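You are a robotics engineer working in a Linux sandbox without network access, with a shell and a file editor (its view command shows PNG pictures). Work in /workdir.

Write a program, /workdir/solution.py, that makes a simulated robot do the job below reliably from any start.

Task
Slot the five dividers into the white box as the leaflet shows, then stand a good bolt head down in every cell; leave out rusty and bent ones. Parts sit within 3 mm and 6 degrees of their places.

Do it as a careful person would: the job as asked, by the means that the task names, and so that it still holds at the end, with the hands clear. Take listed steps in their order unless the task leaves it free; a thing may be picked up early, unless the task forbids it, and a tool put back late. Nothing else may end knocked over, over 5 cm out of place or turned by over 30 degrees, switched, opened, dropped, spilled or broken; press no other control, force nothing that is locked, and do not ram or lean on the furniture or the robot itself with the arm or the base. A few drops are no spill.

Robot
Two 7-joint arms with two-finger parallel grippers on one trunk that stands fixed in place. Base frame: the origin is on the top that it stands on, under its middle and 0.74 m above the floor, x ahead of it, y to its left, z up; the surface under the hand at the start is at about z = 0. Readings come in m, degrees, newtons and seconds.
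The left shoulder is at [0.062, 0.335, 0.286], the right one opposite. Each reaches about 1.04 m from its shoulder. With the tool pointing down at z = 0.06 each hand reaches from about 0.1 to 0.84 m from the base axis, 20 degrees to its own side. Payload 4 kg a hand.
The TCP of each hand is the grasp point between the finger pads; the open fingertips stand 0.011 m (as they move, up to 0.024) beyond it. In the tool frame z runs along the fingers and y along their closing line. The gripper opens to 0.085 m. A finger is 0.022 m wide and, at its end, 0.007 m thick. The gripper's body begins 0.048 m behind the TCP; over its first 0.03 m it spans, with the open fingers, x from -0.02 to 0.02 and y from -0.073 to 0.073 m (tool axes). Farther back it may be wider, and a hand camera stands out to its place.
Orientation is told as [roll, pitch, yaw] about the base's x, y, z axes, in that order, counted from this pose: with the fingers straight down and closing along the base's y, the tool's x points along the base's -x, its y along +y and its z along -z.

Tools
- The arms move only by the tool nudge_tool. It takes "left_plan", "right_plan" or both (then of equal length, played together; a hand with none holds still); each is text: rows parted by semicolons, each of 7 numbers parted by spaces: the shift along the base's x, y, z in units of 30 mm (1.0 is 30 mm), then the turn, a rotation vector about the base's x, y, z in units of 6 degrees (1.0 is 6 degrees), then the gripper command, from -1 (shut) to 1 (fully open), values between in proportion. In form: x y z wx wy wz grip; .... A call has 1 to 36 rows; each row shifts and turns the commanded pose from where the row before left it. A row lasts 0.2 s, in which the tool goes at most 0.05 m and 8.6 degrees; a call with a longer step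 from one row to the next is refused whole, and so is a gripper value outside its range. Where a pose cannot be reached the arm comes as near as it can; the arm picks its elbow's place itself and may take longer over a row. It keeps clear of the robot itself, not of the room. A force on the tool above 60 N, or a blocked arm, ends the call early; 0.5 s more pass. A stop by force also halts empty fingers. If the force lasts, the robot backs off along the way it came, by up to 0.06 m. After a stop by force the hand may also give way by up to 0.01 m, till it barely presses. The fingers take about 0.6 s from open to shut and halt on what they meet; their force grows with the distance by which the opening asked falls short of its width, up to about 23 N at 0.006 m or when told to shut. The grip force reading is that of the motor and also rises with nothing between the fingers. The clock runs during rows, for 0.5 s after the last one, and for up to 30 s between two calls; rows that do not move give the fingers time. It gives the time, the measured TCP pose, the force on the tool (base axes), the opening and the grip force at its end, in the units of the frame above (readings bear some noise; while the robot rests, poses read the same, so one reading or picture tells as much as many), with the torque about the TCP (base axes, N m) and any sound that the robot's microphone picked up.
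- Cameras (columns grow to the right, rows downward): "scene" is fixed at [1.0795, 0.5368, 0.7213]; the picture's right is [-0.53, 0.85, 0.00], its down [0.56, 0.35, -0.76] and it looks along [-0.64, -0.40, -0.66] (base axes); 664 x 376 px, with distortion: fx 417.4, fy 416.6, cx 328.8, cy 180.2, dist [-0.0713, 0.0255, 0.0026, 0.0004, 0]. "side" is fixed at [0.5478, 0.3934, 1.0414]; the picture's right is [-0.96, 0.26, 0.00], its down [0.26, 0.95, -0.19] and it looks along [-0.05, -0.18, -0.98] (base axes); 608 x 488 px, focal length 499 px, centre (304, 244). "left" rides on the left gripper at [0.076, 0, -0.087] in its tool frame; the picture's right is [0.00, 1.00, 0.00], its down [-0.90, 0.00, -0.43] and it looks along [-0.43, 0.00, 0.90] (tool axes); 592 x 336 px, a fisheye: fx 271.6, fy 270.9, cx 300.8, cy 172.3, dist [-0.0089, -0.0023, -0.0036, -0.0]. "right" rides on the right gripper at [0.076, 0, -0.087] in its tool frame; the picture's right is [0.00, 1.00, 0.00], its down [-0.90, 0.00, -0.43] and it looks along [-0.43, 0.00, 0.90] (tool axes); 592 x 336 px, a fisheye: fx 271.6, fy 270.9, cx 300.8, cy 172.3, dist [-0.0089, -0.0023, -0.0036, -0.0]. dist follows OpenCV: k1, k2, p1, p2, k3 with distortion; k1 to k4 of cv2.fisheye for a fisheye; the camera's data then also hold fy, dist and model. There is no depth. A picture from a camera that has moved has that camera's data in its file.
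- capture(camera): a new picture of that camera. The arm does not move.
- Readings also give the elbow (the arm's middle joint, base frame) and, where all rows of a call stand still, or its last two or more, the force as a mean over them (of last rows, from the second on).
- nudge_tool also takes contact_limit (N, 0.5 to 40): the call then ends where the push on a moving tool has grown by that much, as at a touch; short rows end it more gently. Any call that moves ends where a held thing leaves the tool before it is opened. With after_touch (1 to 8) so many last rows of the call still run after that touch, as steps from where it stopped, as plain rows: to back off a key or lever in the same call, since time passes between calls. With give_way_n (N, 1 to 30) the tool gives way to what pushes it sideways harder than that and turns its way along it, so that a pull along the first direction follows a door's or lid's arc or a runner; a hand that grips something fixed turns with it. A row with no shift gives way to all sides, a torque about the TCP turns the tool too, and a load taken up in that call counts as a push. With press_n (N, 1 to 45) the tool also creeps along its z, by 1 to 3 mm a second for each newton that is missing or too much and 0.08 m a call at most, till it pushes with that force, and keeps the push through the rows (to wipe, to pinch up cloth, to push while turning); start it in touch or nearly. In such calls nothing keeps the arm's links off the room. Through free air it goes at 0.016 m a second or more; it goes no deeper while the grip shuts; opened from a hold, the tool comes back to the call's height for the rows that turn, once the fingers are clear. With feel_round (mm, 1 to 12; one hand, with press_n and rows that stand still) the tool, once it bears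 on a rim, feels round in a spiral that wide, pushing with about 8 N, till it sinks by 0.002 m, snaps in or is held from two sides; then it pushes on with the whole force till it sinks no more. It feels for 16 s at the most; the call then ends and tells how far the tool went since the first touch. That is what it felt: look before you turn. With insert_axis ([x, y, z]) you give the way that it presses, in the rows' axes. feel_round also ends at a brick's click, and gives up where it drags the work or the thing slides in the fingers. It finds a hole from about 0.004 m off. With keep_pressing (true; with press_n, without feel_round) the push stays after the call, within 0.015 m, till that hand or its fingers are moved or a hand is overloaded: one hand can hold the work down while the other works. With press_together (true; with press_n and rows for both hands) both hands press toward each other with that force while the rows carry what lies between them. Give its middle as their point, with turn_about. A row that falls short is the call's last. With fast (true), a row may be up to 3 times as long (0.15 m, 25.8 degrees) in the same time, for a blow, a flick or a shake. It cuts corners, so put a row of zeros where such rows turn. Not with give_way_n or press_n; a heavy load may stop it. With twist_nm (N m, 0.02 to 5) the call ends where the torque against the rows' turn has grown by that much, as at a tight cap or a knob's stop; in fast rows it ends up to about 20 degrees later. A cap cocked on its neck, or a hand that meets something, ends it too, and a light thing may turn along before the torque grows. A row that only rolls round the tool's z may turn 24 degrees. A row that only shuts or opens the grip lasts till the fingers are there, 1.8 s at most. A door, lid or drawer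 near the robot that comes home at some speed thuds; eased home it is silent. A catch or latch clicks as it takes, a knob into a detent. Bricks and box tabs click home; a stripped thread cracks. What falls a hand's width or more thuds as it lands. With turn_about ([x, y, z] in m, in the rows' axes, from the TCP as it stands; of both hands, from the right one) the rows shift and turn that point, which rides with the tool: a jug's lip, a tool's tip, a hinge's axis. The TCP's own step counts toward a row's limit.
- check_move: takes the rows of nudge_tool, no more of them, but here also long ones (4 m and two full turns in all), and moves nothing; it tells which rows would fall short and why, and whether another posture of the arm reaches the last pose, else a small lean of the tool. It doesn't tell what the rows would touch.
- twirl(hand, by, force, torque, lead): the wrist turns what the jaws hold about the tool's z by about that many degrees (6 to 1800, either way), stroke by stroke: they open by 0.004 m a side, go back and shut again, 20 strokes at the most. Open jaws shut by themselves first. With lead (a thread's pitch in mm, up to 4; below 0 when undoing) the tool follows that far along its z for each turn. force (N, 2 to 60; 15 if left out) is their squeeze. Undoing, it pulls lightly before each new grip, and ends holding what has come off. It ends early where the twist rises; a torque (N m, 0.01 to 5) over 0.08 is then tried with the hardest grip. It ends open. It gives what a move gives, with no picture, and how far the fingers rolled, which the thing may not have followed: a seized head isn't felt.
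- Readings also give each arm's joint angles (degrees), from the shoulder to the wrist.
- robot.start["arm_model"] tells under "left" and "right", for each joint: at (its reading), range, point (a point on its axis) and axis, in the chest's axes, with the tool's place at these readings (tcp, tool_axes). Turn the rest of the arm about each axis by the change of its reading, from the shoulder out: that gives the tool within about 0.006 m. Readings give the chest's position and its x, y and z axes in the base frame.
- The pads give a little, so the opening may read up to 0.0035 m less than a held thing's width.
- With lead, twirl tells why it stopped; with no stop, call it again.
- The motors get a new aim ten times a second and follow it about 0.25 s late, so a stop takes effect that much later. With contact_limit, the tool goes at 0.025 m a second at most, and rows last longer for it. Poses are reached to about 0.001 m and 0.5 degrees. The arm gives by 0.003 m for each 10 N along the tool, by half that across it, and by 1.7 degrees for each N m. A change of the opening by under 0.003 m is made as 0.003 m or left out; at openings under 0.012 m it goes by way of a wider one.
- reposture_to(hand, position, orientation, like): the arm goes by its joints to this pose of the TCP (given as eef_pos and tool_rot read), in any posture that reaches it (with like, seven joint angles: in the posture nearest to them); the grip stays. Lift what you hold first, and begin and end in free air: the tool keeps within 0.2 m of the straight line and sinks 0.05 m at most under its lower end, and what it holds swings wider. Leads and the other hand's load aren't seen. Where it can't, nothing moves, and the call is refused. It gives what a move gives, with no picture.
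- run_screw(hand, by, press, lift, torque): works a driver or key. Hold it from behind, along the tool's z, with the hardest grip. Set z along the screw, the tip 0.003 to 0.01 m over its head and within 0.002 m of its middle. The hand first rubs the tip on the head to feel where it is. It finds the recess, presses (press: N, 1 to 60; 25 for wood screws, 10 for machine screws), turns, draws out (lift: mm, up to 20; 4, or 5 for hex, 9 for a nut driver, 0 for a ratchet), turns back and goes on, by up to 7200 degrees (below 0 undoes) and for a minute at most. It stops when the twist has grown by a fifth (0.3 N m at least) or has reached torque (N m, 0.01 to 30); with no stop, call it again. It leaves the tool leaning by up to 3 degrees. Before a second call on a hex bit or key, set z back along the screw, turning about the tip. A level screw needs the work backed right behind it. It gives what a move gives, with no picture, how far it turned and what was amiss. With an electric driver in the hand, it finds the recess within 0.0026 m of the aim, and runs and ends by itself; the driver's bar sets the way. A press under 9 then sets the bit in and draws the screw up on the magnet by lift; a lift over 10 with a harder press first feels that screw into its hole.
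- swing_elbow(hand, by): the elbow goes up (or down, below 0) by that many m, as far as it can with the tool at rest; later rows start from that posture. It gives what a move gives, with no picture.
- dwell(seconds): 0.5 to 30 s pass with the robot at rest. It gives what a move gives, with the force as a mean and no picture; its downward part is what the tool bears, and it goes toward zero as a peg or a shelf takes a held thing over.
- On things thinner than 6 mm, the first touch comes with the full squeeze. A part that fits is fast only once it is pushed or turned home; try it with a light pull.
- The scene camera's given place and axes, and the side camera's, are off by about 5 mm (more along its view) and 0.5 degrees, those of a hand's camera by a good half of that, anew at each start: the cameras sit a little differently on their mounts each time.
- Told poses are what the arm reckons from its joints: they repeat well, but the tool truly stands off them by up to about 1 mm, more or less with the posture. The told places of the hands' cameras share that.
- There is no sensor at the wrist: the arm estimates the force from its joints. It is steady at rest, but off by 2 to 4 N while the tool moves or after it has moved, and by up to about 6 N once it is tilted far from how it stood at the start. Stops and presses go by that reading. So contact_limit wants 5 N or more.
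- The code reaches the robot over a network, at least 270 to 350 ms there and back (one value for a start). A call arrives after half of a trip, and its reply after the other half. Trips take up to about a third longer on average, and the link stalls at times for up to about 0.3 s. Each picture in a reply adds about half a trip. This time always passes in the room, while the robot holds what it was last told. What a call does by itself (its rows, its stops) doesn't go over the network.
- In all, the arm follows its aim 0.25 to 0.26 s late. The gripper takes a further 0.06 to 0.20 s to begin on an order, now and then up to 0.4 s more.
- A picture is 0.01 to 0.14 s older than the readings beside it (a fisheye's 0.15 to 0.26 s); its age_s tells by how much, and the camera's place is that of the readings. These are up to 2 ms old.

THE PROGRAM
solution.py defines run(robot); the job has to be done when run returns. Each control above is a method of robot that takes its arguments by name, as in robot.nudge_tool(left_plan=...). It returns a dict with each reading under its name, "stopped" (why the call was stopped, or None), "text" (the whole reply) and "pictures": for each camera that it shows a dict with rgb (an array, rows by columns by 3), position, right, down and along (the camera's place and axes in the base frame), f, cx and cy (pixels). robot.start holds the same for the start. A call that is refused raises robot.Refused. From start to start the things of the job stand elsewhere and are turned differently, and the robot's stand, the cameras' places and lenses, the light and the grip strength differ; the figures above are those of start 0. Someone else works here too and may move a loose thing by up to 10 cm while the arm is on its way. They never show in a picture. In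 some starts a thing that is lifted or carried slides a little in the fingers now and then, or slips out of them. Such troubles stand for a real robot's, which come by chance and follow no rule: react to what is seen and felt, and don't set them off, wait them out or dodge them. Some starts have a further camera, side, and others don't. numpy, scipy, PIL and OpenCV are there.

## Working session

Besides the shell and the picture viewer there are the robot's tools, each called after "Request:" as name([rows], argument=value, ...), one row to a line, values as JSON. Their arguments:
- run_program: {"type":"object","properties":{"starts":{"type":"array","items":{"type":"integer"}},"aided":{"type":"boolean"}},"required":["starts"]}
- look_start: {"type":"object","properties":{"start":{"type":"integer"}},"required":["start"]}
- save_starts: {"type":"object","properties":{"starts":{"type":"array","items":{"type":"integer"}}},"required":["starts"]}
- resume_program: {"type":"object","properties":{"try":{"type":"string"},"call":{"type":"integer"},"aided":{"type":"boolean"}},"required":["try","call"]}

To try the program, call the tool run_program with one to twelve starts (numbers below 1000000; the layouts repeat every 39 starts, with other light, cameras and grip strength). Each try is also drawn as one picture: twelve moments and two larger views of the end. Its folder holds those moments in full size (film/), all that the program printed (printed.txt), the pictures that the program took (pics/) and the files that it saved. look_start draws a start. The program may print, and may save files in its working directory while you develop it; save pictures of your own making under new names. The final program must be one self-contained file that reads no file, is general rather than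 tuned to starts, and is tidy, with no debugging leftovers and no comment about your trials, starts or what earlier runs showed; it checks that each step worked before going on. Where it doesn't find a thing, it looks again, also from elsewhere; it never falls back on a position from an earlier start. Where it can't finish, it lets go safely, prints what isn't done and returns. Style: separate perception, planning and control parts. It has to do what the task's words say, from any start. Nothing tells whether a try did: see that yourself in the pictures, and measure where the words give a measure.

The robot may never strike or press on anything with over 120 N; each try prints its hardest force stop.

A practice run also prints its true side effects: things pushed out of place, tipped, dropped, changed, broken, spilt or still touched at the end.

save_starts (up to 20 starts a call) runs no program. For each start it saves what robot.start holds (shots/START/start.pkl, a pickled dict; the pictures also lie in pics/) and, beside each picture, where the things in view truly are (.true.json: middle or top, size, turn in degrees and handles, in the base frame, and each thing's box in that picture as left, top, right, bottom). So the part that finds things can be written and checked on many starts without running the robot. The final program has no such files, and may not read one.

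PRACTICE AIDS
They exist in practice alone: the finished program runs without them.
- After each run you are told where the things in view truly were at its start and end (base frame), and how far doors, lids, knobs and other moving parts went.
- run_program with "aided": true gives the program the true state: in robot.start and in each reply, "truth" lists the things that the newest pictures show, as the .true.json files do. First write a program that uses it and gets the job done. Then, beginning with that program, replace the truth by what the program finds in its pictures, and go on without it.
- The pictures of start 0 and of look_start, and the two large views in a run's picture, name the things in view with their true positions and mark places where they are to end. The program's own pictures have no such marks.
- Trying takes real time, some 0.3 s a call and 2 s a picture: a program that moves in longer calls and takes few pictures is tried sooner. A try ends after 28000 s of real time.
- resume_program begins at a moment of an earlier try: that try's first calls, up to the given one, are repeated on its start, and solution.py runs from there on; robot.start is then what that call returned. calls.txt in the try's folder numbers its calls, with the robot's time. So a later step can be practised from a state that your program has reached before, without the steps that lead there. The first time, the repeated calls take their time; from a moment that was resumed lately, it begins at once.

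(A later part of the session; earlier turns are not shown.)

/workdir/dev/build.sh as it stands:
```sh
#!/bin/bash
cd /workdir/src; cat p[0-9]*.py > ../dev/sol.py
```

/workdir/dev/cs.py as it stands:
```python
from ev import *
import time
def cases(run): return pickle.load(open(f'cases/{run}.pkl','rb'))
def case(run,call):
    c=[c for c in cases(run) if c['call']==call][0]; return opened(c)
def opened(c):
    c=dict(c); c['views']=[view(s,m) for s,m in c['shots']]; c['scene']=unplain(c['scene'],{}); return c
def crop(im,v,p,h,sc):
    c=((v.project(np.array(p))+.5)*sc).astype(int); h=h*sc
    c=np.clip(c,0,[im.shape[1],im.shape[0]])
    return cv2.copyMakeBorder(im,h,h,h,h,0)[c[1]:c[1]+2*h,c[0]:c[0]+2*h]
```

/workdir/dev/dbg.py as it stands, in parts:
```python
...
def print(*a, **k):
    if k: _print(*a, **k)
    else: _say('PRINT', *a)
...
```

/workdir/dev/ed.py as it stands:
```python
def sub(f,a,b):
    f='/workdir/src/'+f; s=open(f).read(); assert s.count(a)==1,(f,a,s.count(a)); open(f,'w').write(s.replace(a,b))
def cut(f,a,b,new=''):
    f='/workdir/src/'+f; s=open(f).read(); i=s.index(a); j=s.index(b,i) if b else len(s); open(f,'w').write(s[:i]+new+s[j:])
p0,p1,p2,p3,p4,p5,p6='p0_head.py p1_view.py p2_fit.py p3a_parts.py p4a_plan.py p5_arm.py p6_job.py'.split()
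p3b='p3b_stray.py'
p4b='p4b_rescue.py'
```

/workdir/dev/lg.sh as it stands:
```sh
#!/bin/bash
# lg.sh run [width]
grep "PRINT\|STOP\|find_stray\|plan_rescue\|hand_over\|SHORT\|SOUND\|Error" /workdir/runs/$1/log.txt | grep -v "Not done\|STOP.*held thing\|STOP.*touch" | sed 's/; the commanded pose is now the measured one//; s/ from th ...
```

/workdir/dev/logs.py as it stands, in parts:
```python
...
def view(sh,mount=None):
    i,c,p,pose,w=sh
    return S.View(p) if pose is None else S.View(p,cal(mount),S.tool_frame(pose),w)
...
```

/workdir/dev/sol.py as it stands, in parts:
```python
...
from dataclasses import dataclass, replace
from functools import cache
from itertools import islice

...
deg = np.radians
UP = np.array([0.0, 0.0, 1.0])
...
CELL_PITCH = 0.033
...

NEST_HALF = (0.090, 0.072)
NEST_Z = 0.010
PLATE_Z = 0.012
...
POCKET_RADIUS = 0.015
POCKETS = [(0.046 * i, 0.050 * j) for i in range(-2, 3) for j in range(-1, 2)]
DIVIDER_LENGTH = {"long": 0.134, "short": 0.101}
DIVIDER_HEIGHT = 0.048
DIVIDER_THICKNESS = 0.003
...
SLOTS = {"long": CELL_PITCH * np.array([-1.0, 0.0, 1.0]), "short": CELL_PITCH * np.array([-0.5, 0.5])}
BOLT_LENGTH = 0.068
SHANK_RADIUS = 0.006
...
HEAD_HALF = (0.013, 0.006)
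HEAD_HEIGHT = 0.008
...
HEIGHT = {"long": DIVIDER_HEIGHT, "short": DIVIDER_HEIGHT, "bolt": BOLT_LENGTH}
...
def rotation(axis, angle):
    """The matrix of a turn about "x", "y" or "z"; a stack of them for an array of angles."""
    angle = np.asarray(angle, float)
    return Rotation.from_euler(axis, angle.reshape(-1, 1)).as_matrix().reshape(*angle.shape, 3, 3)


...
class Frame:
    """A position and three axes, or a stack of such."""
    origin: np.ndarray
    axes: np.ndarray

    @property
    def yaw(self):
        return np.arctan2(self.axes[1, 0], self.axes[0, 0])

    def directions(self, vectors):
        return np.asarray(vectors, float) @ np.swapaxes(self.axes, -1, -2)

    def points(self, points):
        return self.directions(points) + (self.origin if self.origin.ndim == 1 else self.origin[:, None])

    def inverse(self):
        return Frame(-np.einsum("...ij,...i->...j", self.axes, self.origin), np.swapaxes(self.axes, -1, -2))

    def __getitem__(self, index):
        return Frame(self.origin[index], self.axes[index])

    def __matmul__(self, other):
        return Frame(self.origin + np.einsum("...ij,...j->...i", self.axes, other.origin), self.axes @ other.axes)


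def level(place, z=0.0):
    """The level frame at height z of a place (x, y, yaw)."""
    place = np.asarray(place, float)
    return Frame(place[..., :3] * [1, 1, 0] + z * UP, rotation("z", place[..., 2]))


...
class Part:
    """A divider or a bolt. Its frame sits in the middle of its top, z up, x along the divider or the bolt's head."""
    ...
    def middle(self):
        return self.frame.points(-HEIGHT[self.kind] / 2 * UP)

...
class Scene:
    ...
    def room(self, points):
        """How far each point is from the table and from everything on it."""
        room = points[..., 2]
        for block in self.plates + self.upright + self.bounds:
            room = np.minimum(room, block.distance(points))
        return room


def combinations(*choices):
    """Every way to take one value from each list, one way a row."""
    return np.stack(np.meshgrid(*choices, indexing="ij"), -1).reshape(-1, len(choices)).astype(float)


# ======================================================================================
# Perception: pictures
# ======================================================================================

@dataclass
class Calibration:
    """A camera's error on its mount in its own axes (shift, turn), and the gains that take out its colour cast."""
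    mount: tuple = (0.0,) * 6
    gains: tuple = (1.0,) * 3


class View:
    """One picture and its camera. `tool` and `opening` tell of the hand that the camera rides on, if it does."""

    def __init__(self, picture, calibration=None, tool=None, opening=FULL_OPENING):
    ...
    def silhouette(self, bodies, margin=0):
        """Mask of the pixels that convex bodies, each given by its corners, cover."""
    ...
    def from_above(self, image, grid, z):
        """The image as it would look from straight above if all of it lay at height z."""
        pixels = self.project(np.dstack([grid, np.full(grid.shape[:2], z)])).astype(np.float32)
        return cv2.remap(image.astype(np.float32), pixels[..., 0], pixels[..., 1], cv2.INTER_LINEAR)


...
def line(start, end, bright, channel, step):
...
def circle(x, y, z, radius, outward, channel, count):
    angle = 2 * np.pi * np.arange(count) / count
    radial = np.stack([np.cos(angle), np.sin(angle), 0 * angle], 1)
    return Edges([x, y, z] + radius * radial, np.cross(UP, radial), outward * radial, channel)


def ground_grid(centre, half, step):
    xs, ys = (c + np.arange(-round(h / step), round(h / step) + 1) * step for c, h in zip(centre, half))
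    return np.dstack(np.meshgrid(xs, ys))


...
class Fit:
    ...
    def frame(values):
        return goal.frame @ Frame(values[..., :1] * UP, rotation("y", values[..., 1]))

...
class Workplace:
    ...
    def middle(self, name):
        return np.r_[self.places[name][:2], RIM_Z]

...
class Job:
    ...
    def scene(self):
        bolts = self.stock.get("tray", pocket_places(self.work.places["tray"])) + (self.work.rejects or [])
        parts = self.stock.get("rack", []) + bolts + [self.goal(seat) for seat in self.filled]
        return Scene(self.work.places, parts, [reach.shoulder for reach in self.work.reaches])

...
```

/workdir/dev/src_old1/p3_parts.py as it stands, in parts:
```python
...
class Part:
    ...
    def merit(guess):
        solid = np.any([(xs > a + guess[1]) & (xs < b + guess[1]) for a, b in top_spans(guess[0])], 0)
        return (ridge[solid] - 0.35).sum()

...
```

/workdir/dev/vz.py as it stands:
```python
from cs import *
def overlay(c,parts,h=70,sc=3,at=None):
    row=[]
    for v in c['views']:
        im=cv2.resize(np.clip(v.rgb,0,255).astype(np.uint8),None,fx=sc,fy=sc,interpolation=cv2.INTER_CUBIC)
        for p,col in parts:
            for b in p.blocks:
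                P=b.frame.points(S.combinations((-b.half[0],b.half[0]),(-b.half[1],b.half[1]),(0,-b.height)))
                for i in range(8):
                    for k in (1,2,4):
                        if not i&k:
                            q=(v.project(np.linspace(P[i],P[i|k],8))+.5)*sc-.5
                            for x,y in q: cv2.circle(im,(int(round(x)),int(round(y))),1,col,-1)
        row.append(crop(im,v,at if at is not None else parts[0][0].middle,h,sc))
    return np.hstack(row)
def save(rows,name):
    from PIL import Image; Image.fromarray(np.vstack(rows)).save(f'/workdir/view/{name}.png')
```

View /workdir/view/a.png

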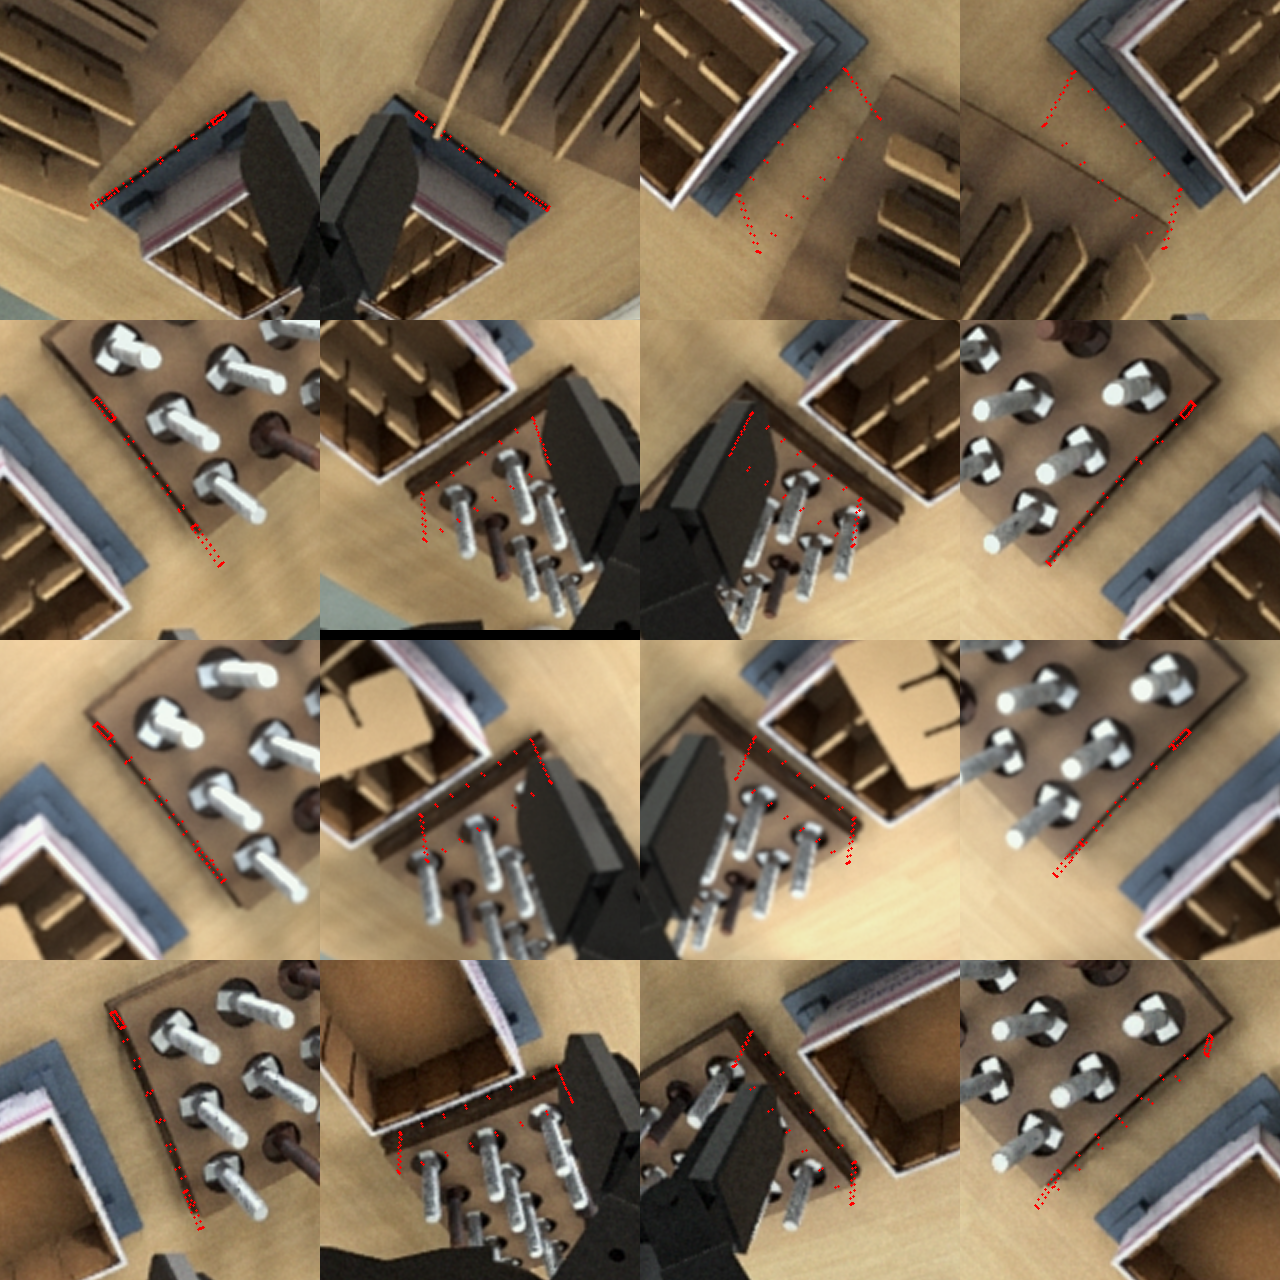

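```bash
cd /workdir/dev; cp det.py det1.py; cat > det.py <<'E'
from sol import *
from itertools import permutations
CFG=dict(c=6.0, fill={'bolt':0.5,'long':0.4,'short':0.4}, fl=0.3, st=40, th=0.005, top=0.3, crease=1)

def ridges(corners, across, step):
    rows = []
    for start, end in corners:
        edge = line(start, end, across, "", step)
        outward = np.cross(edge.along, across); outward/=np.linalg.norm(outward,axis=1,keepdims=True)
        rows += [np.stack([edge.points + side * across, edge.along, outward, 2*side * edge.bright/np.linalg.norm(across)], 1) for side in (-0.5, 0.5)]
    return rows

@cache
def wireframe(kind):
    def plate(half, top, height, across, step):
        a, b, c, d = [(*(s * np.array(half)), z) for s, z in ((-1, top), (1, top), (1, top - height), (-1, top - height))]
        return [(a, b), (b, c), (c, d), (d, a)], np.array(across)
    if kind == "bolt":
        rows=[]
        top = HEAD_HEIGHT - BOLT_LENGTH
        rows += ridges(*plate((HEAD_HALF[0], 0), top, HEAD_HEIGHT, (0, 2 * HEAD_HALF[1], 0), 0), 0.005)
        s,ac=plate((0, HEAD_HALF[1]), top, HEAD_HEIGHT, (-2 * HEAD_HALF[0], 0, 0), 0)
        rows += ridges(s[::2], ac, 0.005)
        n=12
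        for turn in 2*np.pi*np.arange(n)/n:
            r,n1,n2=(rotation("z",turn+k*np.pi/n)[:,0] for k in (0,-1,1))
            e=line(SHANK_RADIUS*r-0.002*UP,SHANK_RADIUS*r+(top+0.002)*UP,n1,"",0.006)
            rows.append(np.stack([e.points,e.along,e.bright,0*e.bright+n2],1))
            rows.append(np.array([[0.0055*r,np.cross(UP,r),r,UP]]))
        inside=np.vstack([combinations([0],[0],np.linspace(-0.004,-0.056,8)),combinations((-0.009,0,0.009),[0],[-0.064])])
    else:
        half=DIVIDER_LENGTH[kind]/2
        sides,across=plate((half,0),0,DIVIDER_HEIGHT,(0,DIVIDER_THICKNESS,0),0)
        z=0 if kind=="long" else -DIVIDER_HEIGHT/2
        for x in SLOTS[kind]:
            sides+=[((x-0.0017,0,z-0.002),(x-0.0017,0,z-0.022)),((x+0.0017,0,z-0.022),(x+0.0017,0,z-0.002))]
        rows=ridges(sides,across,0.011)
        xs=np.r_[SLOTS[kind]-CELL_PITCH/2,SLOTS[kind][-1]+CELL_PITCH/2]
        inside=combinations(np.r_[xs-0.006,xs+0.006],[0],np.linspace(-0.007,-0.041,4))
    rows=np.vstack(rows); rows[:,0]+=HEIGHT[kind]/2*UP
    return rows.astype(np.float32), (inside+HEIGHT[kind]/2*UP).astype(np.float32)

class Sight:
    def __init__(self, view, kind, scene, centre, half, step):
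        self.eye=view.position.astype(np.float32); self.step=step
        grid=ground_grid(centre[:2],(half,half),step); self.low=grid[0,0].astype(np.float32); self.size=len(grid)
        self.seen=cv2.erode(view.from_above(view.clear,grid,0),np.ones((5,5)))>0.99
        rgb=view.from_above(cv2.GaussianBlur(view.rgb,(0,0),0.6),grid,0)
        self.rgb=rgb
        light=100*np.log(rgb+20); self.light=light
        red,green,blue=np.moveaxis(rgb,2,0)
        grey=(blue+5)/(red+5)
        steel=np.clip(np.min([(grey-0.78)/0.15,(1.3-grey)/0.15,(blue-45)/20],0),-1,1)
        image=CFG['st']*steel[...,None] if kind=="bolt" else light
        gx,gy=(cv2.Sobel(image,cv2.CV_32F,dx,1-dx).reshape(image.shape)/8*0.001/step for dx in (1,0))
        g=((gx+1j*gy)**2).mean(-1)
        expected=np.zeros((*g.shape,2),np.float32)
        for block in scene.plates+scene.upright:
            corners=self.flat(block.frame.points(combinations(*[(-h,h) for h in block.half],(-block.height,0))))
            for a,b in [corners[[i,i|k]] for i in range(8) for k in (1,2,4) if not i&k]:
                d=complex(*(b-a))
                if abs(d)*step>0.008:
                    d=(d/abs(d))**2
                    cv2.line(expected,np.rint(a).astype(int),np.rint(b).astype(int),(d.real,d.imag),round(CFG['th']/step))
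        agree=-(g*(expected[...,0]-1j*expected[...,1])).real/(np.abs(g)+1e-9)
        g=g*(agree<0.7); size=np.abs(g)
        self.way=self.seen*g/(size+CFG['c']**2)
        if kind=="bolt":
            known=view.from_above(view.silhouette([b.outline for b in scene.upright],3),grid,0)>0.3
            fill=np.where(known,np.minimum(steel,0),steel)
        else:
            fill=-np.maximum(np.clip((grey-0.72)/0.1,0,1),np.clip(2*cv2.blur(size/(size+CFG['c']**2),(5,5)),0,1))
        self.fill=(fill*self.seen).astype(np.float32)
        tan=np.clip(np.minimum((green-130)/30,(0.8-grey)/0.1-1),-1,0).astype(np.float32)
        self.tan=cv2.dilate(tan,np.ones((5,5)))*self.seen
        self.blur(0.002)
    def blur(self,sigma):
        s=sigma/self.step
        w=np.dstack([self.way.real,self.way.imag]).astype(np.float32)
        w=cv2.GaussianBlur(w,(0,0),s)*np.hypot(1,sigma/0.0015)
        self.field=(w[...,0]-1j*w[...,1]).astype(np.complex64)
    def flat(self,points):
        return (self.eye[:2]-self.low+(points[...,:2]-self.eye[:2])*(self.eye[2]/(self.eye[2]-points[...,2:])))/self.step
    def pixel(self,points):
        i=np.clip(np.rint(self.flat(points)).astype(np.int32),0,self.size-1)
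        return i[...,1],i[...,0]
    def along(self,points,ways):
        d=ways[...,:2]+(points[...,:2]-self.eye[:2])*(ways[...,2:]/(self.eye[2]-points[...,2:]))
        d=d[...,0]+1j*d[...,1]
        return np.minimum(-(self.field[self.pixel(points)]*d*d).real/(np.abs(d)**2+0.01),1)
    def segments(self):
        found=cv2.createLineSegmentDetector().detect(np.clip(self.light[...,1]-310,0,255).astype(np.uint8))[0].reshape(-1,2,2)
        found=found[np.linalg.norm(found[:,1]-found[:,0],axis=1)*self.step>0.022]
        found=found[self.seen[tuple(found.mean(1).astype(int).T[::-1])]]
        return np.dstack([self.low+self.step*found,np.zeros((len(found),2))])

E
sed -n '/^def line_seeds/,/^def find_stray/p' det1.py | head -n -1 >> det.py
cat >> det.py <<'E'
def find_stray(views,kind,scene,centre,half,step,info=None,seeds=None):
    step=0.001 if half>0.1 else 0.0007
    sights=[Sight(v,kind,scene,centre,half+0.13,step) for v in views]
    rows,inside=wireframe(kind); ground=heights(scene,centre,half+0.08)
    points,ways,first,second=np.moveaxis(rows,1,0)
    def terms(frames):
        frames=Frame(frames.origin.astype(np.float32),frames.axes.astype(np.float32))
        T=np.swapaxes(frames.axes,1,2)
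        P,W,I=points@T+frames.origin[:,None],ways@T,inside@T+frames.origin[:,None]
        up=np.maximum(frames.axes[:,2]@first.T,frames.axes[:,2]@second.T)>0.7
        upw=np.nonzero(up)[0]
        e,f,b,total=0,0,0,0
        for s in sights:
            eye=np.einsum("fij,fi->fj",frames.axes,s.eye-frames.origin)
            rim=(eye@first.T>(points*first).sum(1))!=(eye@second.T>(points*second).sum(1))
            if kind!="bolt" and CFG['crease']: rim|=(frames.axes[:,2]@first.T>0.7)
            which=np.nonzero(rim)[0]
            facing=1 if kind=="bolt" else np.clip(np.abs(eye[:,1])/np.linalg.norm(eye,axis=1)*4-0.6,0,1)
            weight=0.4+0.6*facing; total=total+weight
            e=e+weight*np.bincount(which,s.along(P[rim],W[rim]),len(eye))/np.maximum(rim.sum(1),1)
            f=f+facing*s.fill[s.pixel(I)].mean(1)
            if kind!="bolt": b=b+np.bincount(upw,s.tan[s.pixel(P[up])],len(eye))/np.maximum(up.sum(1),1)
        lo,hi=ground(P)
        sunk=np.clip((lo-P[...,2]-0.002)/0.004,0,1).mean(1)
        afloat=np.clip(((P[...,2]-hi).min(1)-0.003)/0.015,0,1)
        aside=np.abs(level(scene.places['box']).inverse().points(frames.origin)[:,1])>0.15
        return e/total,CFG['fill'][kind]*f/len(sights),CFG['top']*b/len(sights)+0*e,-sunk,-CFG['fl']*afloat-aside
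    def merits(frames):
        return np.concatenate([sum(terms(frames[i:i+4000])) for i in range(0,len(frames.origin),4000)])
    random=np.random.default_rng(0)
    frames=seeds or (colour_seeds(sights,centre,half,random,20000) if kind=="bolt" else line_seeds(sights,kind,centre,half,random))
    flips=Rotation.from_rotvec(np.pi*np.vstack([np.zeros((9,3)),np.eye(3)])).as_matrix()
    N=3000; spread=[0.3,0.3,0.7] if kind=='bolt' else [0.3,0.1,0.1]
    for size,parents in zip(np.geomspace(1,0.04,14),np.geomspace(600,10,14).astype(int)):
        for s in sights: s.blur(0.0006+0.0014*size)
        best=np.argsort(-merits(frames))[:parents]
        change=random.normal(size=(N,6))*size*(np.arange(N)[:,None]>=parents)*random.uniform(0.2,1,(N,1))
        turns=Rotation.from_rotvec(change[:,3:]*spread).as_matrix()
        turns[parents:]=turns[parents:]@random.choice(flips,N-parents)
        frames=frames[np.resize(best,N)]@Frame(0.008*change[:,:3],turns)
    final=merits(frames); k=final.argmax()
    if info is not None: info.update(terms=[float(t[0]) for t in terms(frames[k:k+1])],sights=sights,merits=merits,fterms=terms)
    return Part(kind,frames[k]@level((0,0,0),HEIGHT[kind]/2)),float(final[k])
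E
export OMP_NUM_THREADS=1 OPENBLAS_NUM_THREADS=1; (python3 t42.py bolt > o1.txt &  python3 t42.py div > o2.txt; wait); cat o1.txt o2.txt | sed 's/-0.0,/0,/g; s/-0.0\]/0]/; s/\.0,/,/g'
```

```text
start24 235 bolt 0.2 2.9s m 0.26 [0.05, 0.21, 0, 0, 0] at [594, 12, 24.0] tilt 88 | none
start24 372 bolt 0.2 2.7s m 0.16 [0.08, 0.08, 0, 0, 0] at [592, 22, 21.0] tilt 93 | none
start24 494 bolt 0.2 2.6s m 0.92 [0.5, 0.42, 0, 0, 0] at [387, 170, 8.0] tilt 94 | err 2.1 tilt 90
start24 554 bolt 0.2 2.6s m 1.01 [0.53, 0.48, 0, 0, 0] at [388, 170, 8.0] tilt 95 | err 2.2 tilt 90
start24 584 bolt 0.2 2.5s m 0.97 [0.52, 0.45, 0, 0, 0] at [387, 170, 7.0] tilt 97 | err 2.0 tilt 90
start24 646 bolt 0.2 2.6s m 0.28 [0.01, 0.27, 0, -0.01, 0] at [467, -113, 42.0] tilt 29 | none
start24 673 bolt 0.2 3.0s m 1.01 [0.55, 0.46, 0, 0, 0] at [388, 170, 7.0] tilt 95 | err 1.8 tilt 90
start24 755 bolt 0.2 2.5s m 1.01 [0.54, 0.48, 0, 0, 0] at [387, 170, 8.0] tilt 96 | err 2.2 tilt 90
start24 763 bolt 0.09 2.5s m 1.11 [0.62, 0.5, 0, 0, 0] at [387, 171, 6.0] tilt 92 | err 0.6 tilt 90
start28 228 bolt 0.2 2.6s m 0.21 [0.04, 0.19, 0, -0.03, 0] at [386, 123, 14.0] tilt 102 | none
start28 283 bolt 0.2 2.6s m 0.21 [0.11, 0.1, 0, 0, 0] at [270, 216, 77.0] tilt 123 | err 222.9 tilt 0
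start28 404 bolt 0.2 2.6s m 1.03 [0.59, 0.45, 0, 0, 0] at [264, 272, 30.0] tilt 90 | err 0.3 tilt 90
start28 412 bolt 0.09 2.5s m 1.14 [0.66, 0.49, 0, 0, 0] at [264, 272, 30.0] tilt 92 | err 0.4 tilt 90
start28 445 bolt 0.2 2.8s m 1.07 [0.59, 0.49, 0, 0, 0] at [269, 253, 31.0] tilt 84 | err 1.3 tilt 83
start28 461 bolt 0.2 2.6s m 0.56 [0.24, 0.32, 0, 0, 0] at [270, 252, 32.0] tilt 79 | none
start28 480 bolt 0.2 2.6s m 0.32 [0.09, 0.24, 0, -0.01, 0] at [440, -62, 38.0] tilt 32 | none
start28 505 bolt 0.2 2.6s m 1.06 [0.58, 0.49, 0, -0.01, 0] at [269, 254, 30.0] tilt 85 | err 0.7 tilt 83
start28 551 bolt 0.2 2.6s m 1.08 [0.6, 0.48, 0, 0, 0] at [269, 253, 31.0] tilt 85 | err 0.8 tilt 83
start22 90 short 0.2 3.0s m 0.40 [0.44, -0.04, 0, 0, 0] at [531, -105, 48.0] tilt 1 | err 1.9 tilt 0
start22 98 short 0.2 3.0s m 0.26 [0.32, -0.06, 0, 0, 0] at [532, -106, 48.0] tilt 1 | err 1.7 tilt 0
start22 108 short 0.2 2.9s m 0.12 [0.14, -0.02, -0.01, 0, 0] at [574, 352, 20.0] tilt 45 | none
start22 179 short 0.2 2.9s m 0.36 [0.37, -0.01, 0, 0, 0] at [564, -95, 12.0] tilt 114 | err 1.6 tilt 109
start22 187 short 0.09 2.8s m 0.48 [0.52, -0.02, -0.03, 0, 0] at [564, -95, 10.0] tilt 113 | err 0.5 tilt 109
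start23 115 short 0.2 2.9s m 0.32 [0.39, -0.07, 0, 0, 0] at [699, 179, 50.0] tilt 0 | err 0.9 tilt 0
start23 123 short 0.2 2.9s m 0.23 [0.27, -0.04, 0, 0, 0] at [698, 178, 48.0] tilt 1 | err 1.4 tilt 0
start23 132 short 0.2 2.9s m 0.10 [0.11, -0.01, 0, 0, 0] at [503, 132, 85.0] tilt 25 | none
start25 80 short 0.2 2.9s m 0.47 [0.49, -0.01, 0, -0.02, 0] at [533, -186, 36.0] tilt 60 | err 2.8 tilt 52
start25 88 short 0.09 3.0s m 0.58 [0.63, -0.01, -0.01, -0.02, 0] at [533, -186, 37.0] tilt 56 | err 2.0 tilt 52
start25 172 short 0.2 2.9s m 0.43 [0.49, -0.01, 0, -0.04, 0] at [533, -186, 39.0] tilt 47 | err 1.8 tilt 52
start26 41 long 0.2 3.8s m 0.29 [0.39, -0.09, 0, 0, 0] at [665, 156, 42.0] tilt 9 | err 1.8 tilt 9
start26 49 long 0.2 3.5s m 0.18 [0.25, -0.05, -0.01, 0, 0] at [663, 166, 42.0] tilt 27 | err 10.3 tilt 9
start26 58 long 0.2 3.5s m 0.07 [0.11, -0.03, 0, 0, 0] at [268, 264, 40.0] tilt 137 | none
start27 103 short 0.2 2.8s m 0.51 [0.53, -0.01, -0.01, 0, 0] at [668, 233, 11.0] tilt 87 | err 0.9 tilt 89
start27 111 short 0.09 3.0s m 0.56 [0.6, -0.01, -0.03, 0, 0] at [668, 233, 11.0] tilt 87 | err 0.8 tilt 89
start27 177 short 0.2 3.0s m 0.48 [0.55, -0.06, 0, -0.01, 0] at [658, 210, 22.0] tilt 1 | err 2.2 tilt 0
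start27 186 short 0.2 3.0s m 0.32 [0.35, -0.03, 0, 0, 0] at [659, 213, 22.0] tilt 1 | err 3.4 tilt 0
start29 112 short 0.2 2.8s m 0.74 [0.74, 0, 0, 0, 0] at [744, 142, 26.0] tilt 91 | err 2.0 tilt 90
start29 120 short 0.09 2.8s m 0.74 [0.76, 0, -0.02, 0, 0] at [744, 144, 27.0] tilt 91 | err 0.8 tilt 90
start29 182 short 0.2 3.1s m 0.35 [0.36, 0, 0, 0, 0] at [526, 172, 64.0] tilt 91 | none
start29 191 short 0.2 3.0s m 0.51 [0.51, 0, -0.01, 0, 0] at [526, 171, 63.0] tilt 89 | err 2.1 tilt 90
```

```bash
cd /workdir/src; cp -r . ../dev/src_old5; cat > p3b_stray.py <<'E'
# ======================================================================================
# Perception: a part that has fallen and lies anyhow
# ======================================================================================

def prism_edges(outline, low, high, step):
    """Points on the edges of a prism along z, as rows of: point, way along, normals of the two faces there."""
    corners = np.c_[outline, np.zeros(len(outline))]
    sides = np.roll(corners, -1, 0) - corners
    normals = np.cross(sides, UP) / np.linalg.norm(sides, axis=1, keepdims=True)
    rows = []
    for corner, side, normal, before in zip(corners, sides, normals, np.roll(normals, 1, 0)):
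        for z, way, other in ((low, side, -UP), (high, side, UP), (low, (high - low) * UP, before)):
            length = np.linalg.norm(way)
            shares = (np.arange(round(length / step)) + 0.5) / max(round(length / step), 1)
            rows += [(corner + z * UP + share * way, way / length, normal, other) for share in shares]
    return np.array(rows)


@cache
def wireframe(kind):
    """A part's `prism_edges`, and points well inside its outline, both counted from its middle."""
    half = HEIGHT[kind] / 2
    if kind == "bolt":
        neck, corners = HEAD_HEIGHT - half, np.multiply(HEAD_HALF, [(-1, -1), (1, -1), (1, 1), (-1, 1)])
        edges = np.vstack([prism_edges(circle(0, 0, 0, SHANK_RADIUS, 1, "", 12).points[:, :2], neck, half, 0.006),
                           prism_edges(corners, -half, neck, 0.005)])
        inside = np.vstack([combinations([0], [0], np.linspace(neck + 0.004, half - 0.004, 8)),
                            combinations((-0.009, 0, 0.009), [0], [neck - 0.004])])
    else:
        end, side = DIVIDER_LENGTH[kind] / 2, DIVIDER_THICKNESS / 2
        slot = [(side, half), (side, 0), (-side, 0), (-side, half)]
        outline = [(-end, half), (-end, -half), (end, -half), (end, half)]
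        outline += [(x + dx, y) for x in SLOTS[kind][::-1] for dx, y in slot]
        edges = prism_edges(outline, -side, side, 0.011) @ rotation("x", np.pi / 2 * (-1 if kind == "long" else 1))
        inside = combinations(np.unique(SLOTS[kind][:, None] + [-0.0225, -0.0105, 0.0105, 0.0225]), [0],
                              np.linspace(0.007 - half, half - 0.007, 4))
    return edges.astype(np.float32), inside.astype(np.float32)


class Sight:
    """A view laid flat on a `grid` on the table, with what speaks for a part of some kind at each place.
    An edge is a complex number with twice its angle, so that it does not matter which side is brighter.
    `fill` tells what may lie inside the part's outline, and `top` what may be one of its upward faces."""

    def __init__(self, view, kind, scene, grid):
        self.eye, self.low = view.position.astype(np.float32), grid[0, 0].astype(np.float32)
        self.step, self.size = float(grid[0, 1, 0] - grid[0, 0, 0]), len(grid)
        self.seen = cv2.erode(view.from_above(view.clear, grid, 0), np.ones((5, 5))) > 0.99
        rgb = view.from_above(cv2.GaussianBlur(view.rgb, (0, 0), 0.6), grid, 0)
        red, green, blue = np.moveaxis(rgb, 2, 0)
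        self.light, grey = 100 * np.log(rgb + 20), (blue + 5) / (red + 5)
        if kind == "bolt":
            steel = np.clip(np.min([(grey - 0.78) / 0.15, (1.3 - grey) / 0.15, (blue - 45) / 20], 0), -1, 1)
            known = view.from_above(view.silhouette([block.outline for block in scene.upright], 3), grid, 0) > 0.3
            self.edges = self._new_edges(40 * steel[..., None], scene)
            self.fill, self.top = 0.5 * self.seen * np.minimum(steel, ~known), np.zeros_like(steel)
        else:
            self.edges = self._new_edges(self.light, scene)
            busy = np.maximum((grey - 0.72) / 0.1, 2 * cv2.blur(np.abs(self.edges), (5, 5)))
            dull = np.maximum((130 - green) / 30, (grey - 0.7) / 0.1)
            self.fill = -0.4 * self.seen * np.clip(busy, 0, 1)
            self.top = -0.3 * self.seen * np.clip(cv2.erode(dull, np.ones((5, 5))), 0, 1)
        self.blur(0.002)

    def _new_edges(self, image, scene):
        """The image's edges, without those that the known things account for."""
        gx, gy = (cv2.Sobel(image, cv2.CV_32F, dx, 1 - dx).reshape(image.shape) for dx in (1, 0))
        edges = ((gy - 1j * gx) ** 2).mean(-1) / (8000 * self.step) ** 2
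        known = np.zeros((*edges.shape, 2), np.float32)
        for block in scene.plates + scene.upright:
            corners = np.rint(self.flat(block.corners)).astype(int)
            for start, end in (corners[[i, i + k]] for i in range(8) for k in (1, 2, 4) if not i & k):
                way = complex(*(end - start))
                if abs(way) * self.step > 0.008:
                    way = (way / abs(way)) ** 2
                    cv2.line(known, start, end, (way.real, way.imag), round(0.005 / self.step))
        new = edges.real * known[..., 0] + edges.imag * known[..., 1] < 0.7 * np.abs(edges)
        return self.seen * new * edges / (np.abs(edges) + 6 ** 2)

    def blur(self, width):
        """Let each edge count this far to either side."""
        real, imag = (cv2.GaussianBlur(part, (0, 0), width / self.step) for part in (self.edges.real, self.edges.imag))
        self.blurred = ((real - 1j * imag) * np.hypot(1, width / 0.0015)).astype(np.complex64)

    def flat(self, points):
        stretch = self.eye[2] / (self.eye[2] - points[..., 2:])
        return (self.eye[:2] - self.low + (points[..., :2] - self.eye[:2]) * stretch) / self.step

    def at(self, image, points):
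        index = np.clip(np.rint(self.flat(points)).astype(np.int32), 0, self.size - 1)
        return image[index[..., 1], index[..., 0]]

    def support(self, points, ways):
        """How clearly an edge runs through each point in the given way (-1..1)."""
        way = ways[..., :2] + (points[..., :2] - self.eye[:2]) * ways[..., 2:] / (self.eye[2] - points[..., 2:])
        way = way[..., 0] + 1j * way[..., 1]
        return np.minimum((self.at(self.blurred, points) * way * way).real / (np.abs(way) ** 2 + 0.01), 1)

    def rays(self):
        """The lines of sight to both ends of each long, straight edge."""
        image = np.clip(self.light[..., 1] - 310, 0, 255).astype(np.uint8)
        ends = cv2.createLineSegmentDetector().detect(image)[0].reshape(-1, 2, 2)
        ends = ends[np.linalg.norm(ends[:, 1] - ends[:, 0], axis=1) * self.step > 0.022]
        return np.dstack([self.low + self.step * ends, np.zeros((len(ends), 2))]) - self.eye


def divider_guesses(sights, kind, centre, half, random, count=40000):
    """Random frames of a divider's middle that put one of its long edges on a line that two views agree on."""
    lines = []
    for (first, rays), (second, others) in permutations([(sight, sight.rays()) for sight in sights], 2):
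        planes = np.cross(others[:, 0], others[:, 1])
        depths = planes @ (second.eye - first.eye) / (rays @ planes.T + 1e-12)
        ends = first.eye + np.einsum("ikj,ikc->ijkc", depths, rays).reshape(-1, 2, 3)
        lines.append(ends[(np.abs(ends - [*centre[:2], 0.061]) < [half + 0.03, half + 0.03, 0.064]).all((1, 2))])
    ends = np.vstack(lines)
    lengths = np.linalg.norm(ends[:, 1] - ends[:, 0], axis=1)
    ways = (ends[:, 1] - ends[:, 0]) / lengths[:, None]
    points = ends[:, :1] + np.linspace(0.05, 0.95, 8)[:, None] * (ends[:, 1:] - ends[:, :1])
    support = np.sort([sight.support(points, ways[:, None]).mean(1) for sight in sights], 0)[1:].mean(0)
    weights = np.maximum(support, 0) ** 6 * lengths ** 2 * (lengths < DIVIDER_LENGTH[kind] + 0.015) + 1e-20
    chosen = random.choice(len(ends), count, p=weights / weights.sum())
    across = np.cross(ways[chosen], random.normal(size=(count, 3)))
    across /= np.linalg.norm(across, axis=1, keepdims=True)
    along = (DIVIDER_LENGTH[kind] - 0.005 - lengths[chosen]) / 2 * np.clip(random.uniform(-1.5, 1.5, count), -1, 1)
    middles = np.c_[along, np.zeros(count), random.choice([-0.5, 0.5], count) * DIVIDER_HEIGHT]
    axes = np.stack([ways[chosen], across, np.cross(ways[chosen], across)], -1)
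    return Frame(ends[chosen].mean(1), axes) @ Frame(middles, np.eye(3))


def bolt_guesses(sights, centre, half, random, count=20000):
    """Random frames of a bolt's middle at points that look like steel from all sides."""
    points = random.uniform([*centre[:2] - half, 0.003], [*centre[:2] + half, 0.1], (50 * count, 3))
    weights = np.maximum(np.mean([sight.at(sight.fill, points) for sight in sights], 0, float), 0) ** 4 + 1e-12
    chosen = random.choice(len(points), count, p=weights / weights.sum())
    return Frame(points[chosen], Rotation.random(count, random).as_matrix())


def stray_merits(sights, kind, scene, frames):
    """How well a part with its middle at each of the frames fits the views, and could rest there."""
    frames = Frame(frames.origin.astype(np.float32), frames.axes.astype(np.float32))
    edges, inside = wireframe(kind)
    local, ways, first, second = np.moveaxis(edges, 1, 0)
    points, ways, inside = (frames.points(local), frames.directions(ways), frames.points(inside))
    first_up, second_up = (frames.axes[:, 2] @ normals.T > 0.7 for normals in (first, second))

    def mean_where(chosen, values):
        return np.bincount(np.nonzero(chosen)[0], values, len(chosen)) / np.maximum(chosen.sum(1), 1)

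    outline, weights, colour = 0.0, 0.0, 0.0
    for sight in sights:
        eye = np.einsum("fij,fi->fj", frames.axes, sight.eye - frames.origin)
        shows = (eye @ first.T > (local * first).sum(1)) != (eye @ second.T > (local * second).sum(1))
        face_on = 1.0
        if kind != "bolt":
            shows |= first_up
            face_on = np.clip(4 * np.abs(eye[:, 1]) / np.linalg.norm(eye, axis=1) - 0.6, 0, 1)
        outline = outline + (0.7 + face_on) * mean_where(shows, sight.support(points[shows], ways[shows]))
        weights = weights + 0.7 + face_on
        colour = colour + face_on * sight.at(sight.fill, inside).mean(1)
        colour = colour + mean_where(first_up | second_up, sight.at(sight.top, points[first_up | second_up]))
    lowest, highest = scene.ground(points)
    sunk = np.clip((lowest - points[..., 2] - 0.002) / 0.004, 0, 1).mean(1)
    afloat = np.clip(((points[..., 2] - highest).min(1) - 0.003) / 0.015, 0, 1)
    aside = np.abs(level(scene.places["box"]).inverse().points(frames.origin)[:, 1]) > ROW_HALF_WIDTH
    return outline / weights + colour / len(sights) - sunk - 0.3 * afloat - aside


def find_stray(views, kind, scene, centre, half, step):
    """The pose, in a square round `centre`, in which a part fits the views best, and its merit.
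    Random guesses are bred, the best of each round having ever closer offspring."""
    sights = [Sight(view, kind, scene, ground_grid(centre[:2], (half + 0.13,) * 2, step)) for view in views]
    random, brood = np.random.default_rng(0), 3000
    if kind == "bolt":
        frames, spread = bolt_guesses(sights, centre, half, random), (0.3, 0.3, 0.7)
    else:
        frames, spread = divider_guesses(sights, kind, centre, half, random), (0.3, 0.1, 0.1)
    flips = Rotation.from_rotvec(np.pi * np.vstack([np.zeros((9, 3)), np.eye(3)])).as_matrix()
    for size, parents in zip(np.geomspace(1, 0.03, 15), np.geomspace(600, 8, 15).astype(int)):
        for sight in sights:
            sight.blur(0.0006 + 0.0014 * size)
        merits = np.concatenate([stray_merits(sights, kind, scene, frames[first:first + brood])
                                 for first in range(0, len(frames.origin), brood)])
        change = size * random.normal(size=(brood, 6)) * random.uniform(0.2, 1, (brood, 1))
        turns = Rotation.from_rotvec(change[:, 3:] * spread).as_matrix() @ random.choice(flips, brood)
        change[:parents], turns[:parents] = 0, np.eye(3)
        frames = frames[np.resize(np.argsort(-merits)[:parents], brood)] @ Frame(0.008 * change[:, :3], turns)
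    return Part(kind, frames[0] @ level((0, 0, 0), HEIGHT[kind] / 2)), float(merits.max())


E
cd ../dev; python3 - <<'E'
from ed import *
sub(p0,"from itertools import islice","from itertools import islice, permutations")
sub(p0,"from functools import cache","from functools import cache, cached_property")
sub(p0,'''    @property
    def outline(self):
''','''    @property
    def corners(self):
        return self.frame.points(combinations(*[(-h, h) for h in self.half], (-self.height, 0)))

    @property
    def outline(self):
''')
sub(p0,"NEST_HALF =","ROW_HALF_WIDTH = 0.15\nNEST_HALF =")
sub(p0,'''        return room

''','''        return room

    @cached_property
    def relief(self):
        """Two maps of the height of everything, a millimetre a pixel: one errs on the low, one on the high side."""
        def paint(points):
            corners = np.rint(1000 * (points[:, :2] - self.places["box"][:2]) + 500).astype(np.int32)
            cv2.fillConvexPoly(heights, cv2.convexHull(corners), float(points[:, 2].max()))

        heights, tray = np.zeros((1000, 1000), np.float32), level(self.places["tray"], PLATE_Z)
        ring = POCKET_RADIUS * rotation("z", deg(np.arange(0, 360, 20)))[..., 0]
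        for points in ([block.corners for block in self.plates] + [tray.points(ring + [x, y, 0]) for x, y in POCKETS]
                       + [block.corners for block in self.upright]):
            paint(points)
        return np.stack([cv2.erode(heights, np.ones((3, 3))), cv2.dilate(heights, np.ones((5, 5)))])

    def ground(self, points):
        """The least and the greatest height of what is under each point."""
        index = np.clip(np.rint(1000 * (points[..., :2] - self.places["box"][:2]) + 500).astype(np.int32), 0, 999)
        return self.relief[:, index[..., 1], index[..., 0]]

''')
sub(p0,"        return np.asarray(vectors, float) @ np.swapaxes(self.axes, -1, -2)","        return np.asarray(vectors) @ np.swapaxes(self.axes, -1, -2)")
E
./build.sh; cat > t46.py <<'E'
from cs import *
import sys,glob
k=int(sys.argv[1]); n=0
for f in sorted(glob.glob('cases/*.pkl')):
    run=f[6:-4]
    if len(sys.argv)>2 and not run.startswith(sys.argv[2]): continue
    for c in cases(run):
        n+=1
        if n%2!=k: continue
        c=opened(c); t=time.time()
        p,m=S.find_stray(c['views'],c['kind'],c['scene'],c['centre'],c['half'],0.001 if c['half']>0.1 else 0.0007)
        T=c['truth']; d=min(T,key=lambda t:np.linalg.norm(p.middle-t['centre'])) if T else None
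        err=np.linalg.norm(p.middle-d['centre'])*1e3 if d else 999
        near=min([np.abs(np.array(t['centre'])[:2]-c['centre'][:2]).max() for t in T],default=9)
        print(run[4:],c['call'],c['kind'],c['half'],'%.1f'%(time.time()-t),'%.2f'%m,'%.1f'%err,'%.0f'%np.degrees(np.arccos(p.frame.axes[2,2])),d['tilt'] if d else -1,'%.2f'%near,*(p.middle*1e3).round(),flush=True)
E
cat > t47.py <<'E'
import numpy as np
R=[l.split() for f in('o1.txt','o2.txt') for l in open(f)]
for bolt in (0,1):
    r=[x for x in R if (x[2]=='bolt')==bolt]
    hit=[x for x in r if float(x[6])<6]; miss=[x for x in r if float(x[6])>=6]
    print('bolt' if bolt else 'div','time',np.mean([float(x[4]) for x in r]).round(1),'hits',len(hit),np.percentile([float(x[5]) for x in hit],[0,10,50,100]),'err',np.percentile([float(x[6]) for x in hit],[50,90,100]),'tilt err',np.percentile([abs(float(x[7])-float(x[8])) for x in hit],[50,90,100]))
    print(' top misses:'); [print('  ',*x) for x in sorted(miss,key=lambda x:-float(x[5]))[:7]]
    print(' missed though near:'); [print('  ',*x) for x in miss if float(x[9])<0.6*float(x[3])]
E
export OMP_NUM_THREADS=1 OPENBLAS_NUM_THREADS=1; (python3 t46.py 0 > o1.txt &  python3 t46.py 1 > o2.txt; wait); python3 t47.py
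```

```text
div time 3.1 hits 81 [0.16 0.23 0.41 0.74] err [1.5 2.7 3.7] tilt err [1. 3. 7.]
 top misses:
   start25 515 short 0.2 3.1 0.30 207.4 19 52 0.21 561.0 19.0 38.0
   start25 324 short 0.2 3.1 0.21 207.1 22 52 0.21 560.0 19.0 38.0
   start27 393 short 0.2 3.0 0.18 448.9 45 0 0.38 233.0 65.0 22.0
   start27 427 short 0.2 3.0 0.17 423.7 135 0 0.38 260.0 65.0 24.0
   start25 391 short 0.2 3.1 0.17 205.8 23 52 0.21 559.0 18.0 38.0
   start27 250 short 0.2 3.0 0.15 172.8 164 0 0.38 499.0 221.0 91.0
   start22 117 short 0.09 3.0 0.14 549.9 91 0 0.47 482.0 441.0 53.0
 missed though near:
bolt time 3.3 hits 24 [0.38  0.413 0.925 1.06 ] err [1.8  3.36 5.4 ] tilt err [3. 5. 7.]
 top misses:
   start24 502 bolt 0.09 3.6 1.00 216.3 117 90 0.24 488.0 363.0 19.0
   start28 461 bolt 0.2 3.4 0.52 9.3 72 83 0.22 272.0 246.0 36.0
   start28 283 bolt 0.2 3.2 0.35 36.4 33 90 0.03 261.0 248.0 57.0
   start28 480 bolt 0.2 3.2 0.30 361.7 33 83 0.38 442.0 -65.0 38.0
   start28 813 bolt 0.2 3.2 0.30 368.7 31 83 0.38 448.0 -69.0 39.0
   start28 584 bolt 0.2 3.1 0.29 346.9 34 83 0.38 518.0 11.0 34.0
   start28 625 bolt 0.2 3.1 0.29 29.6 24 83 0.22 285.0 249.0 55.0
 missed though near:
   start28 283 bolt 0.2 3.2 0.35 36.4 33 90 0.03 261.0 248.0 57.0
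```

```bash
cd /workdir/dev; cat > t45.py <<'E'
from vz import *
import sys
rows=[]
for a in sys.argv[1:]:
    run,call=a.split('/'); run='011_start'+run if '_' not in run else run; call=int(call)
    c=opened(min(cases(run),key=lambda c:abs(c['call']-call)))
    p,m=S.find_stray(c['views'],c['kind'],c['scene'],c['centre'],c['half'],0.001 if c['half']>0.1 else 0.0007); print(m,p.middle*1e3)
    rows.append(overlay(c,[(p,(255,0,0))],h=70,sc=2))
save(rows,'a')
E
python3 t45.py 24/502 25/515; ./lg.sh 011_start28 170 | sed -n 1,30p
```

```text
0.9990884135373546 [487.5 362.6  18.8]
0.29643301316331966 [561.2  19.3  38.3]
[212] PRINT Trouble: injected drop
[228] find_stray bolt 0.2 merit 0.56 [245.7 -43.5 16. ] tilt 83 x [-0. -0.15 -0.99] z [ 0.62 -0.78 0.12] TRUE bright long bolt [0.363, 0.044, 0.048] yaw 134.0 tilt 0
[236] find_stray bolt 0.09 merit 0.64 [252. -51.7 17.8] tilt 86 x [-0.21 -0.21 -0.95] z [ 0.56 -0.83 0.06] TRUE bright long bolt [0.363, 0.044, 0.048] yaw 134.0 tilt 0
[236] plan_rescue None
[267] PRINT Trouble: injected drop
[283] find_stray bolt 0.2 merit 0.63 [246.2 -44.2 16.2] tilt 83 x [-0. -0.15 -0.99] z [ 0.62 -0.78 0.11] TRUE bright long bolt [0.363, 0.044, 0.048] yaw 134.0 tilt 0
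[292] find_stray bolt 0.09 merit 0.68 [249.2 -48.5 9.8] tilt 102 x [ 0.24 -0.09 0.97] z [ 0.54 -0.81 -0.21] TRUE bright long bolt [0.363, 0.044, 0.048] yaw 134.0 tilt 0
[292] plan_rescue None
[306] PRINT The bolt at (+16, -33) mm sits badly; setting it again.
[404] find_stray bolt 0.2 merit 0.61 [264.1 271.9 30.3] tilt 93 x [0.18 0.2 0.96] z [-0.62 0.79 -0.05] TRUE bright long bolt [0.264, 0.272, 0.03] yaw -142.0 tilt 90
[405] SHORT clock: 808.8 left_eef_pos: [0.3823, 0.3943, 0.3808] left_tool_rot: [-0.1, -0.2, -169.4] left_wrist_force: [0.4, 0.1, 0.5] left_moment: [0.04, 0.09, 0.07] left
[407] SHORT clock: 810.2 left_eef_pos: [0.3823, 0.3943, 0.3808] left_tool_rot: [-0.1, -0.2, -169.4] left_wrist_force: [0.4, 0.1, 0.6] left_moment: [0.03, 0.08, 0.07] left
[409] SHORT clock: 811.7 left_eef_pos: [0.3823, 0.3943, 0.3808] left_tool_rot: [-0.1, -0.2, -169.4] left_wrist_force: [0.5, 0.1, 0.5] left_moment: [0.03, 0.1, 0.06] left_
[412] find_stray bolt 0.09 merit 0.81 [264.1 271.8 29.9] tilt 96 x [ 0.38 0.17 -0.91] z [-0.58 0.81 -0.1 ] TRUE bright long bolt [0.264, 0.272, 0.03] yaw -142.0 tilt 90
[412] plan_rescue left [267.7 270.06 49.46 -5.79 4.41 -55.14] 0.012 grasp [[317.0, 152.0, 181.0, -0.0, 50.0, -270.0], [317.0, 102.0, 198.0, -46.0, -23.0, -200.0]]
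[412] PRINT Picking up a fallen part near the tray.
[422] SHORT clock: 852.7 left_eef_pos: [0.2967, 0.2027, 0.1864] left_tool_rot: [-2.3, 30.0, -177.0] left_wrist_force: [-0.2, 1.0, -0.3] left_moment: [-0.02, -0.18, 0.0] l
[428] PRINT Trouble: the fingers did not close on the part
[431] STOP stopped in row 16 (left hand): the force on the tool changed by as muc [0.2724, 0.2514, 0.0497] [0.2, 0.3, 2.0] 0.0115 t 881.3
[445] find_stray bolt 0.2 merit 0.47 [419.1 310.5 92.2] tilt 89 x [0.05 0.09 0.99] z [ 0.71 -0.7 0.02] TRUE bright long bolt [0.269, 0.253, 0.03] yaw -175.0 tilt 83
[453] find_stray bolt 0.09 merit 0.45 [432.9 335. 103.6] tilt 90 x [ 0.12 -0.99 -0.03] z [ 0.99 0.12 -0. ] TRUE bright long bolt [0.269, 0.253, 0.03] yaw -175.0 tilt 83
[453] plan_rescue None
[461] find_stray bolt 0.2 merit 0.63 [251.1 -49.9 18.4] tilt 90 x [-0.04 -0.03 -1. ] z [ 0.58 -0.81 0. ] TRUE bright long bolt [0.363, 0.044, 0.048] yaw 134.0 tilt 0
[470] find_stray bolt 0.09 merit 0.66 [244.7 -43. 15.8] tilt 82 x [ 0.05 -0.13 -0.99] z [ 0.61 -0.78 0.13] TRUE bright long bolt [0.363, 0.044, 0.048] yaw 134.0 tilt 0
[470] plan_rescue None
[480] find_stray bolt 0.2 merit 0.39 [ 386.3 -209.7 81.3] tilt 141 x [-0.57 0.53 0.63] z [-0.44 0.44 -0.78] TRUE bright long bolt [0.433, -0.027, 0.048] yaw 135.0 tilt 0
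[489] find_stray bolt 0.09 merit 0.62 [ 314.2 -139.1 25.9] tilt 138 x [-0.51 0.55 0.67] z [-0.48 0.47 -0.74] TRUE bright long bolt [0.433, -0.027, 0.048] yaw 135.0 tilt 0
[489] plan_rescue None
[489] PRINT Trouble: no part is left for the bolt at (+16, +0) mm
[504] SHORT clock: 1095.9 left_eef_pos: [0.3835, 0.3952, 0.3817] left_tool_rot: [-0.1, 0.0, -169.2] left_wrist_force: [-0.2, 0.2, 0.7] left_moment: [-0.14, -0.13, 0.05] l
```

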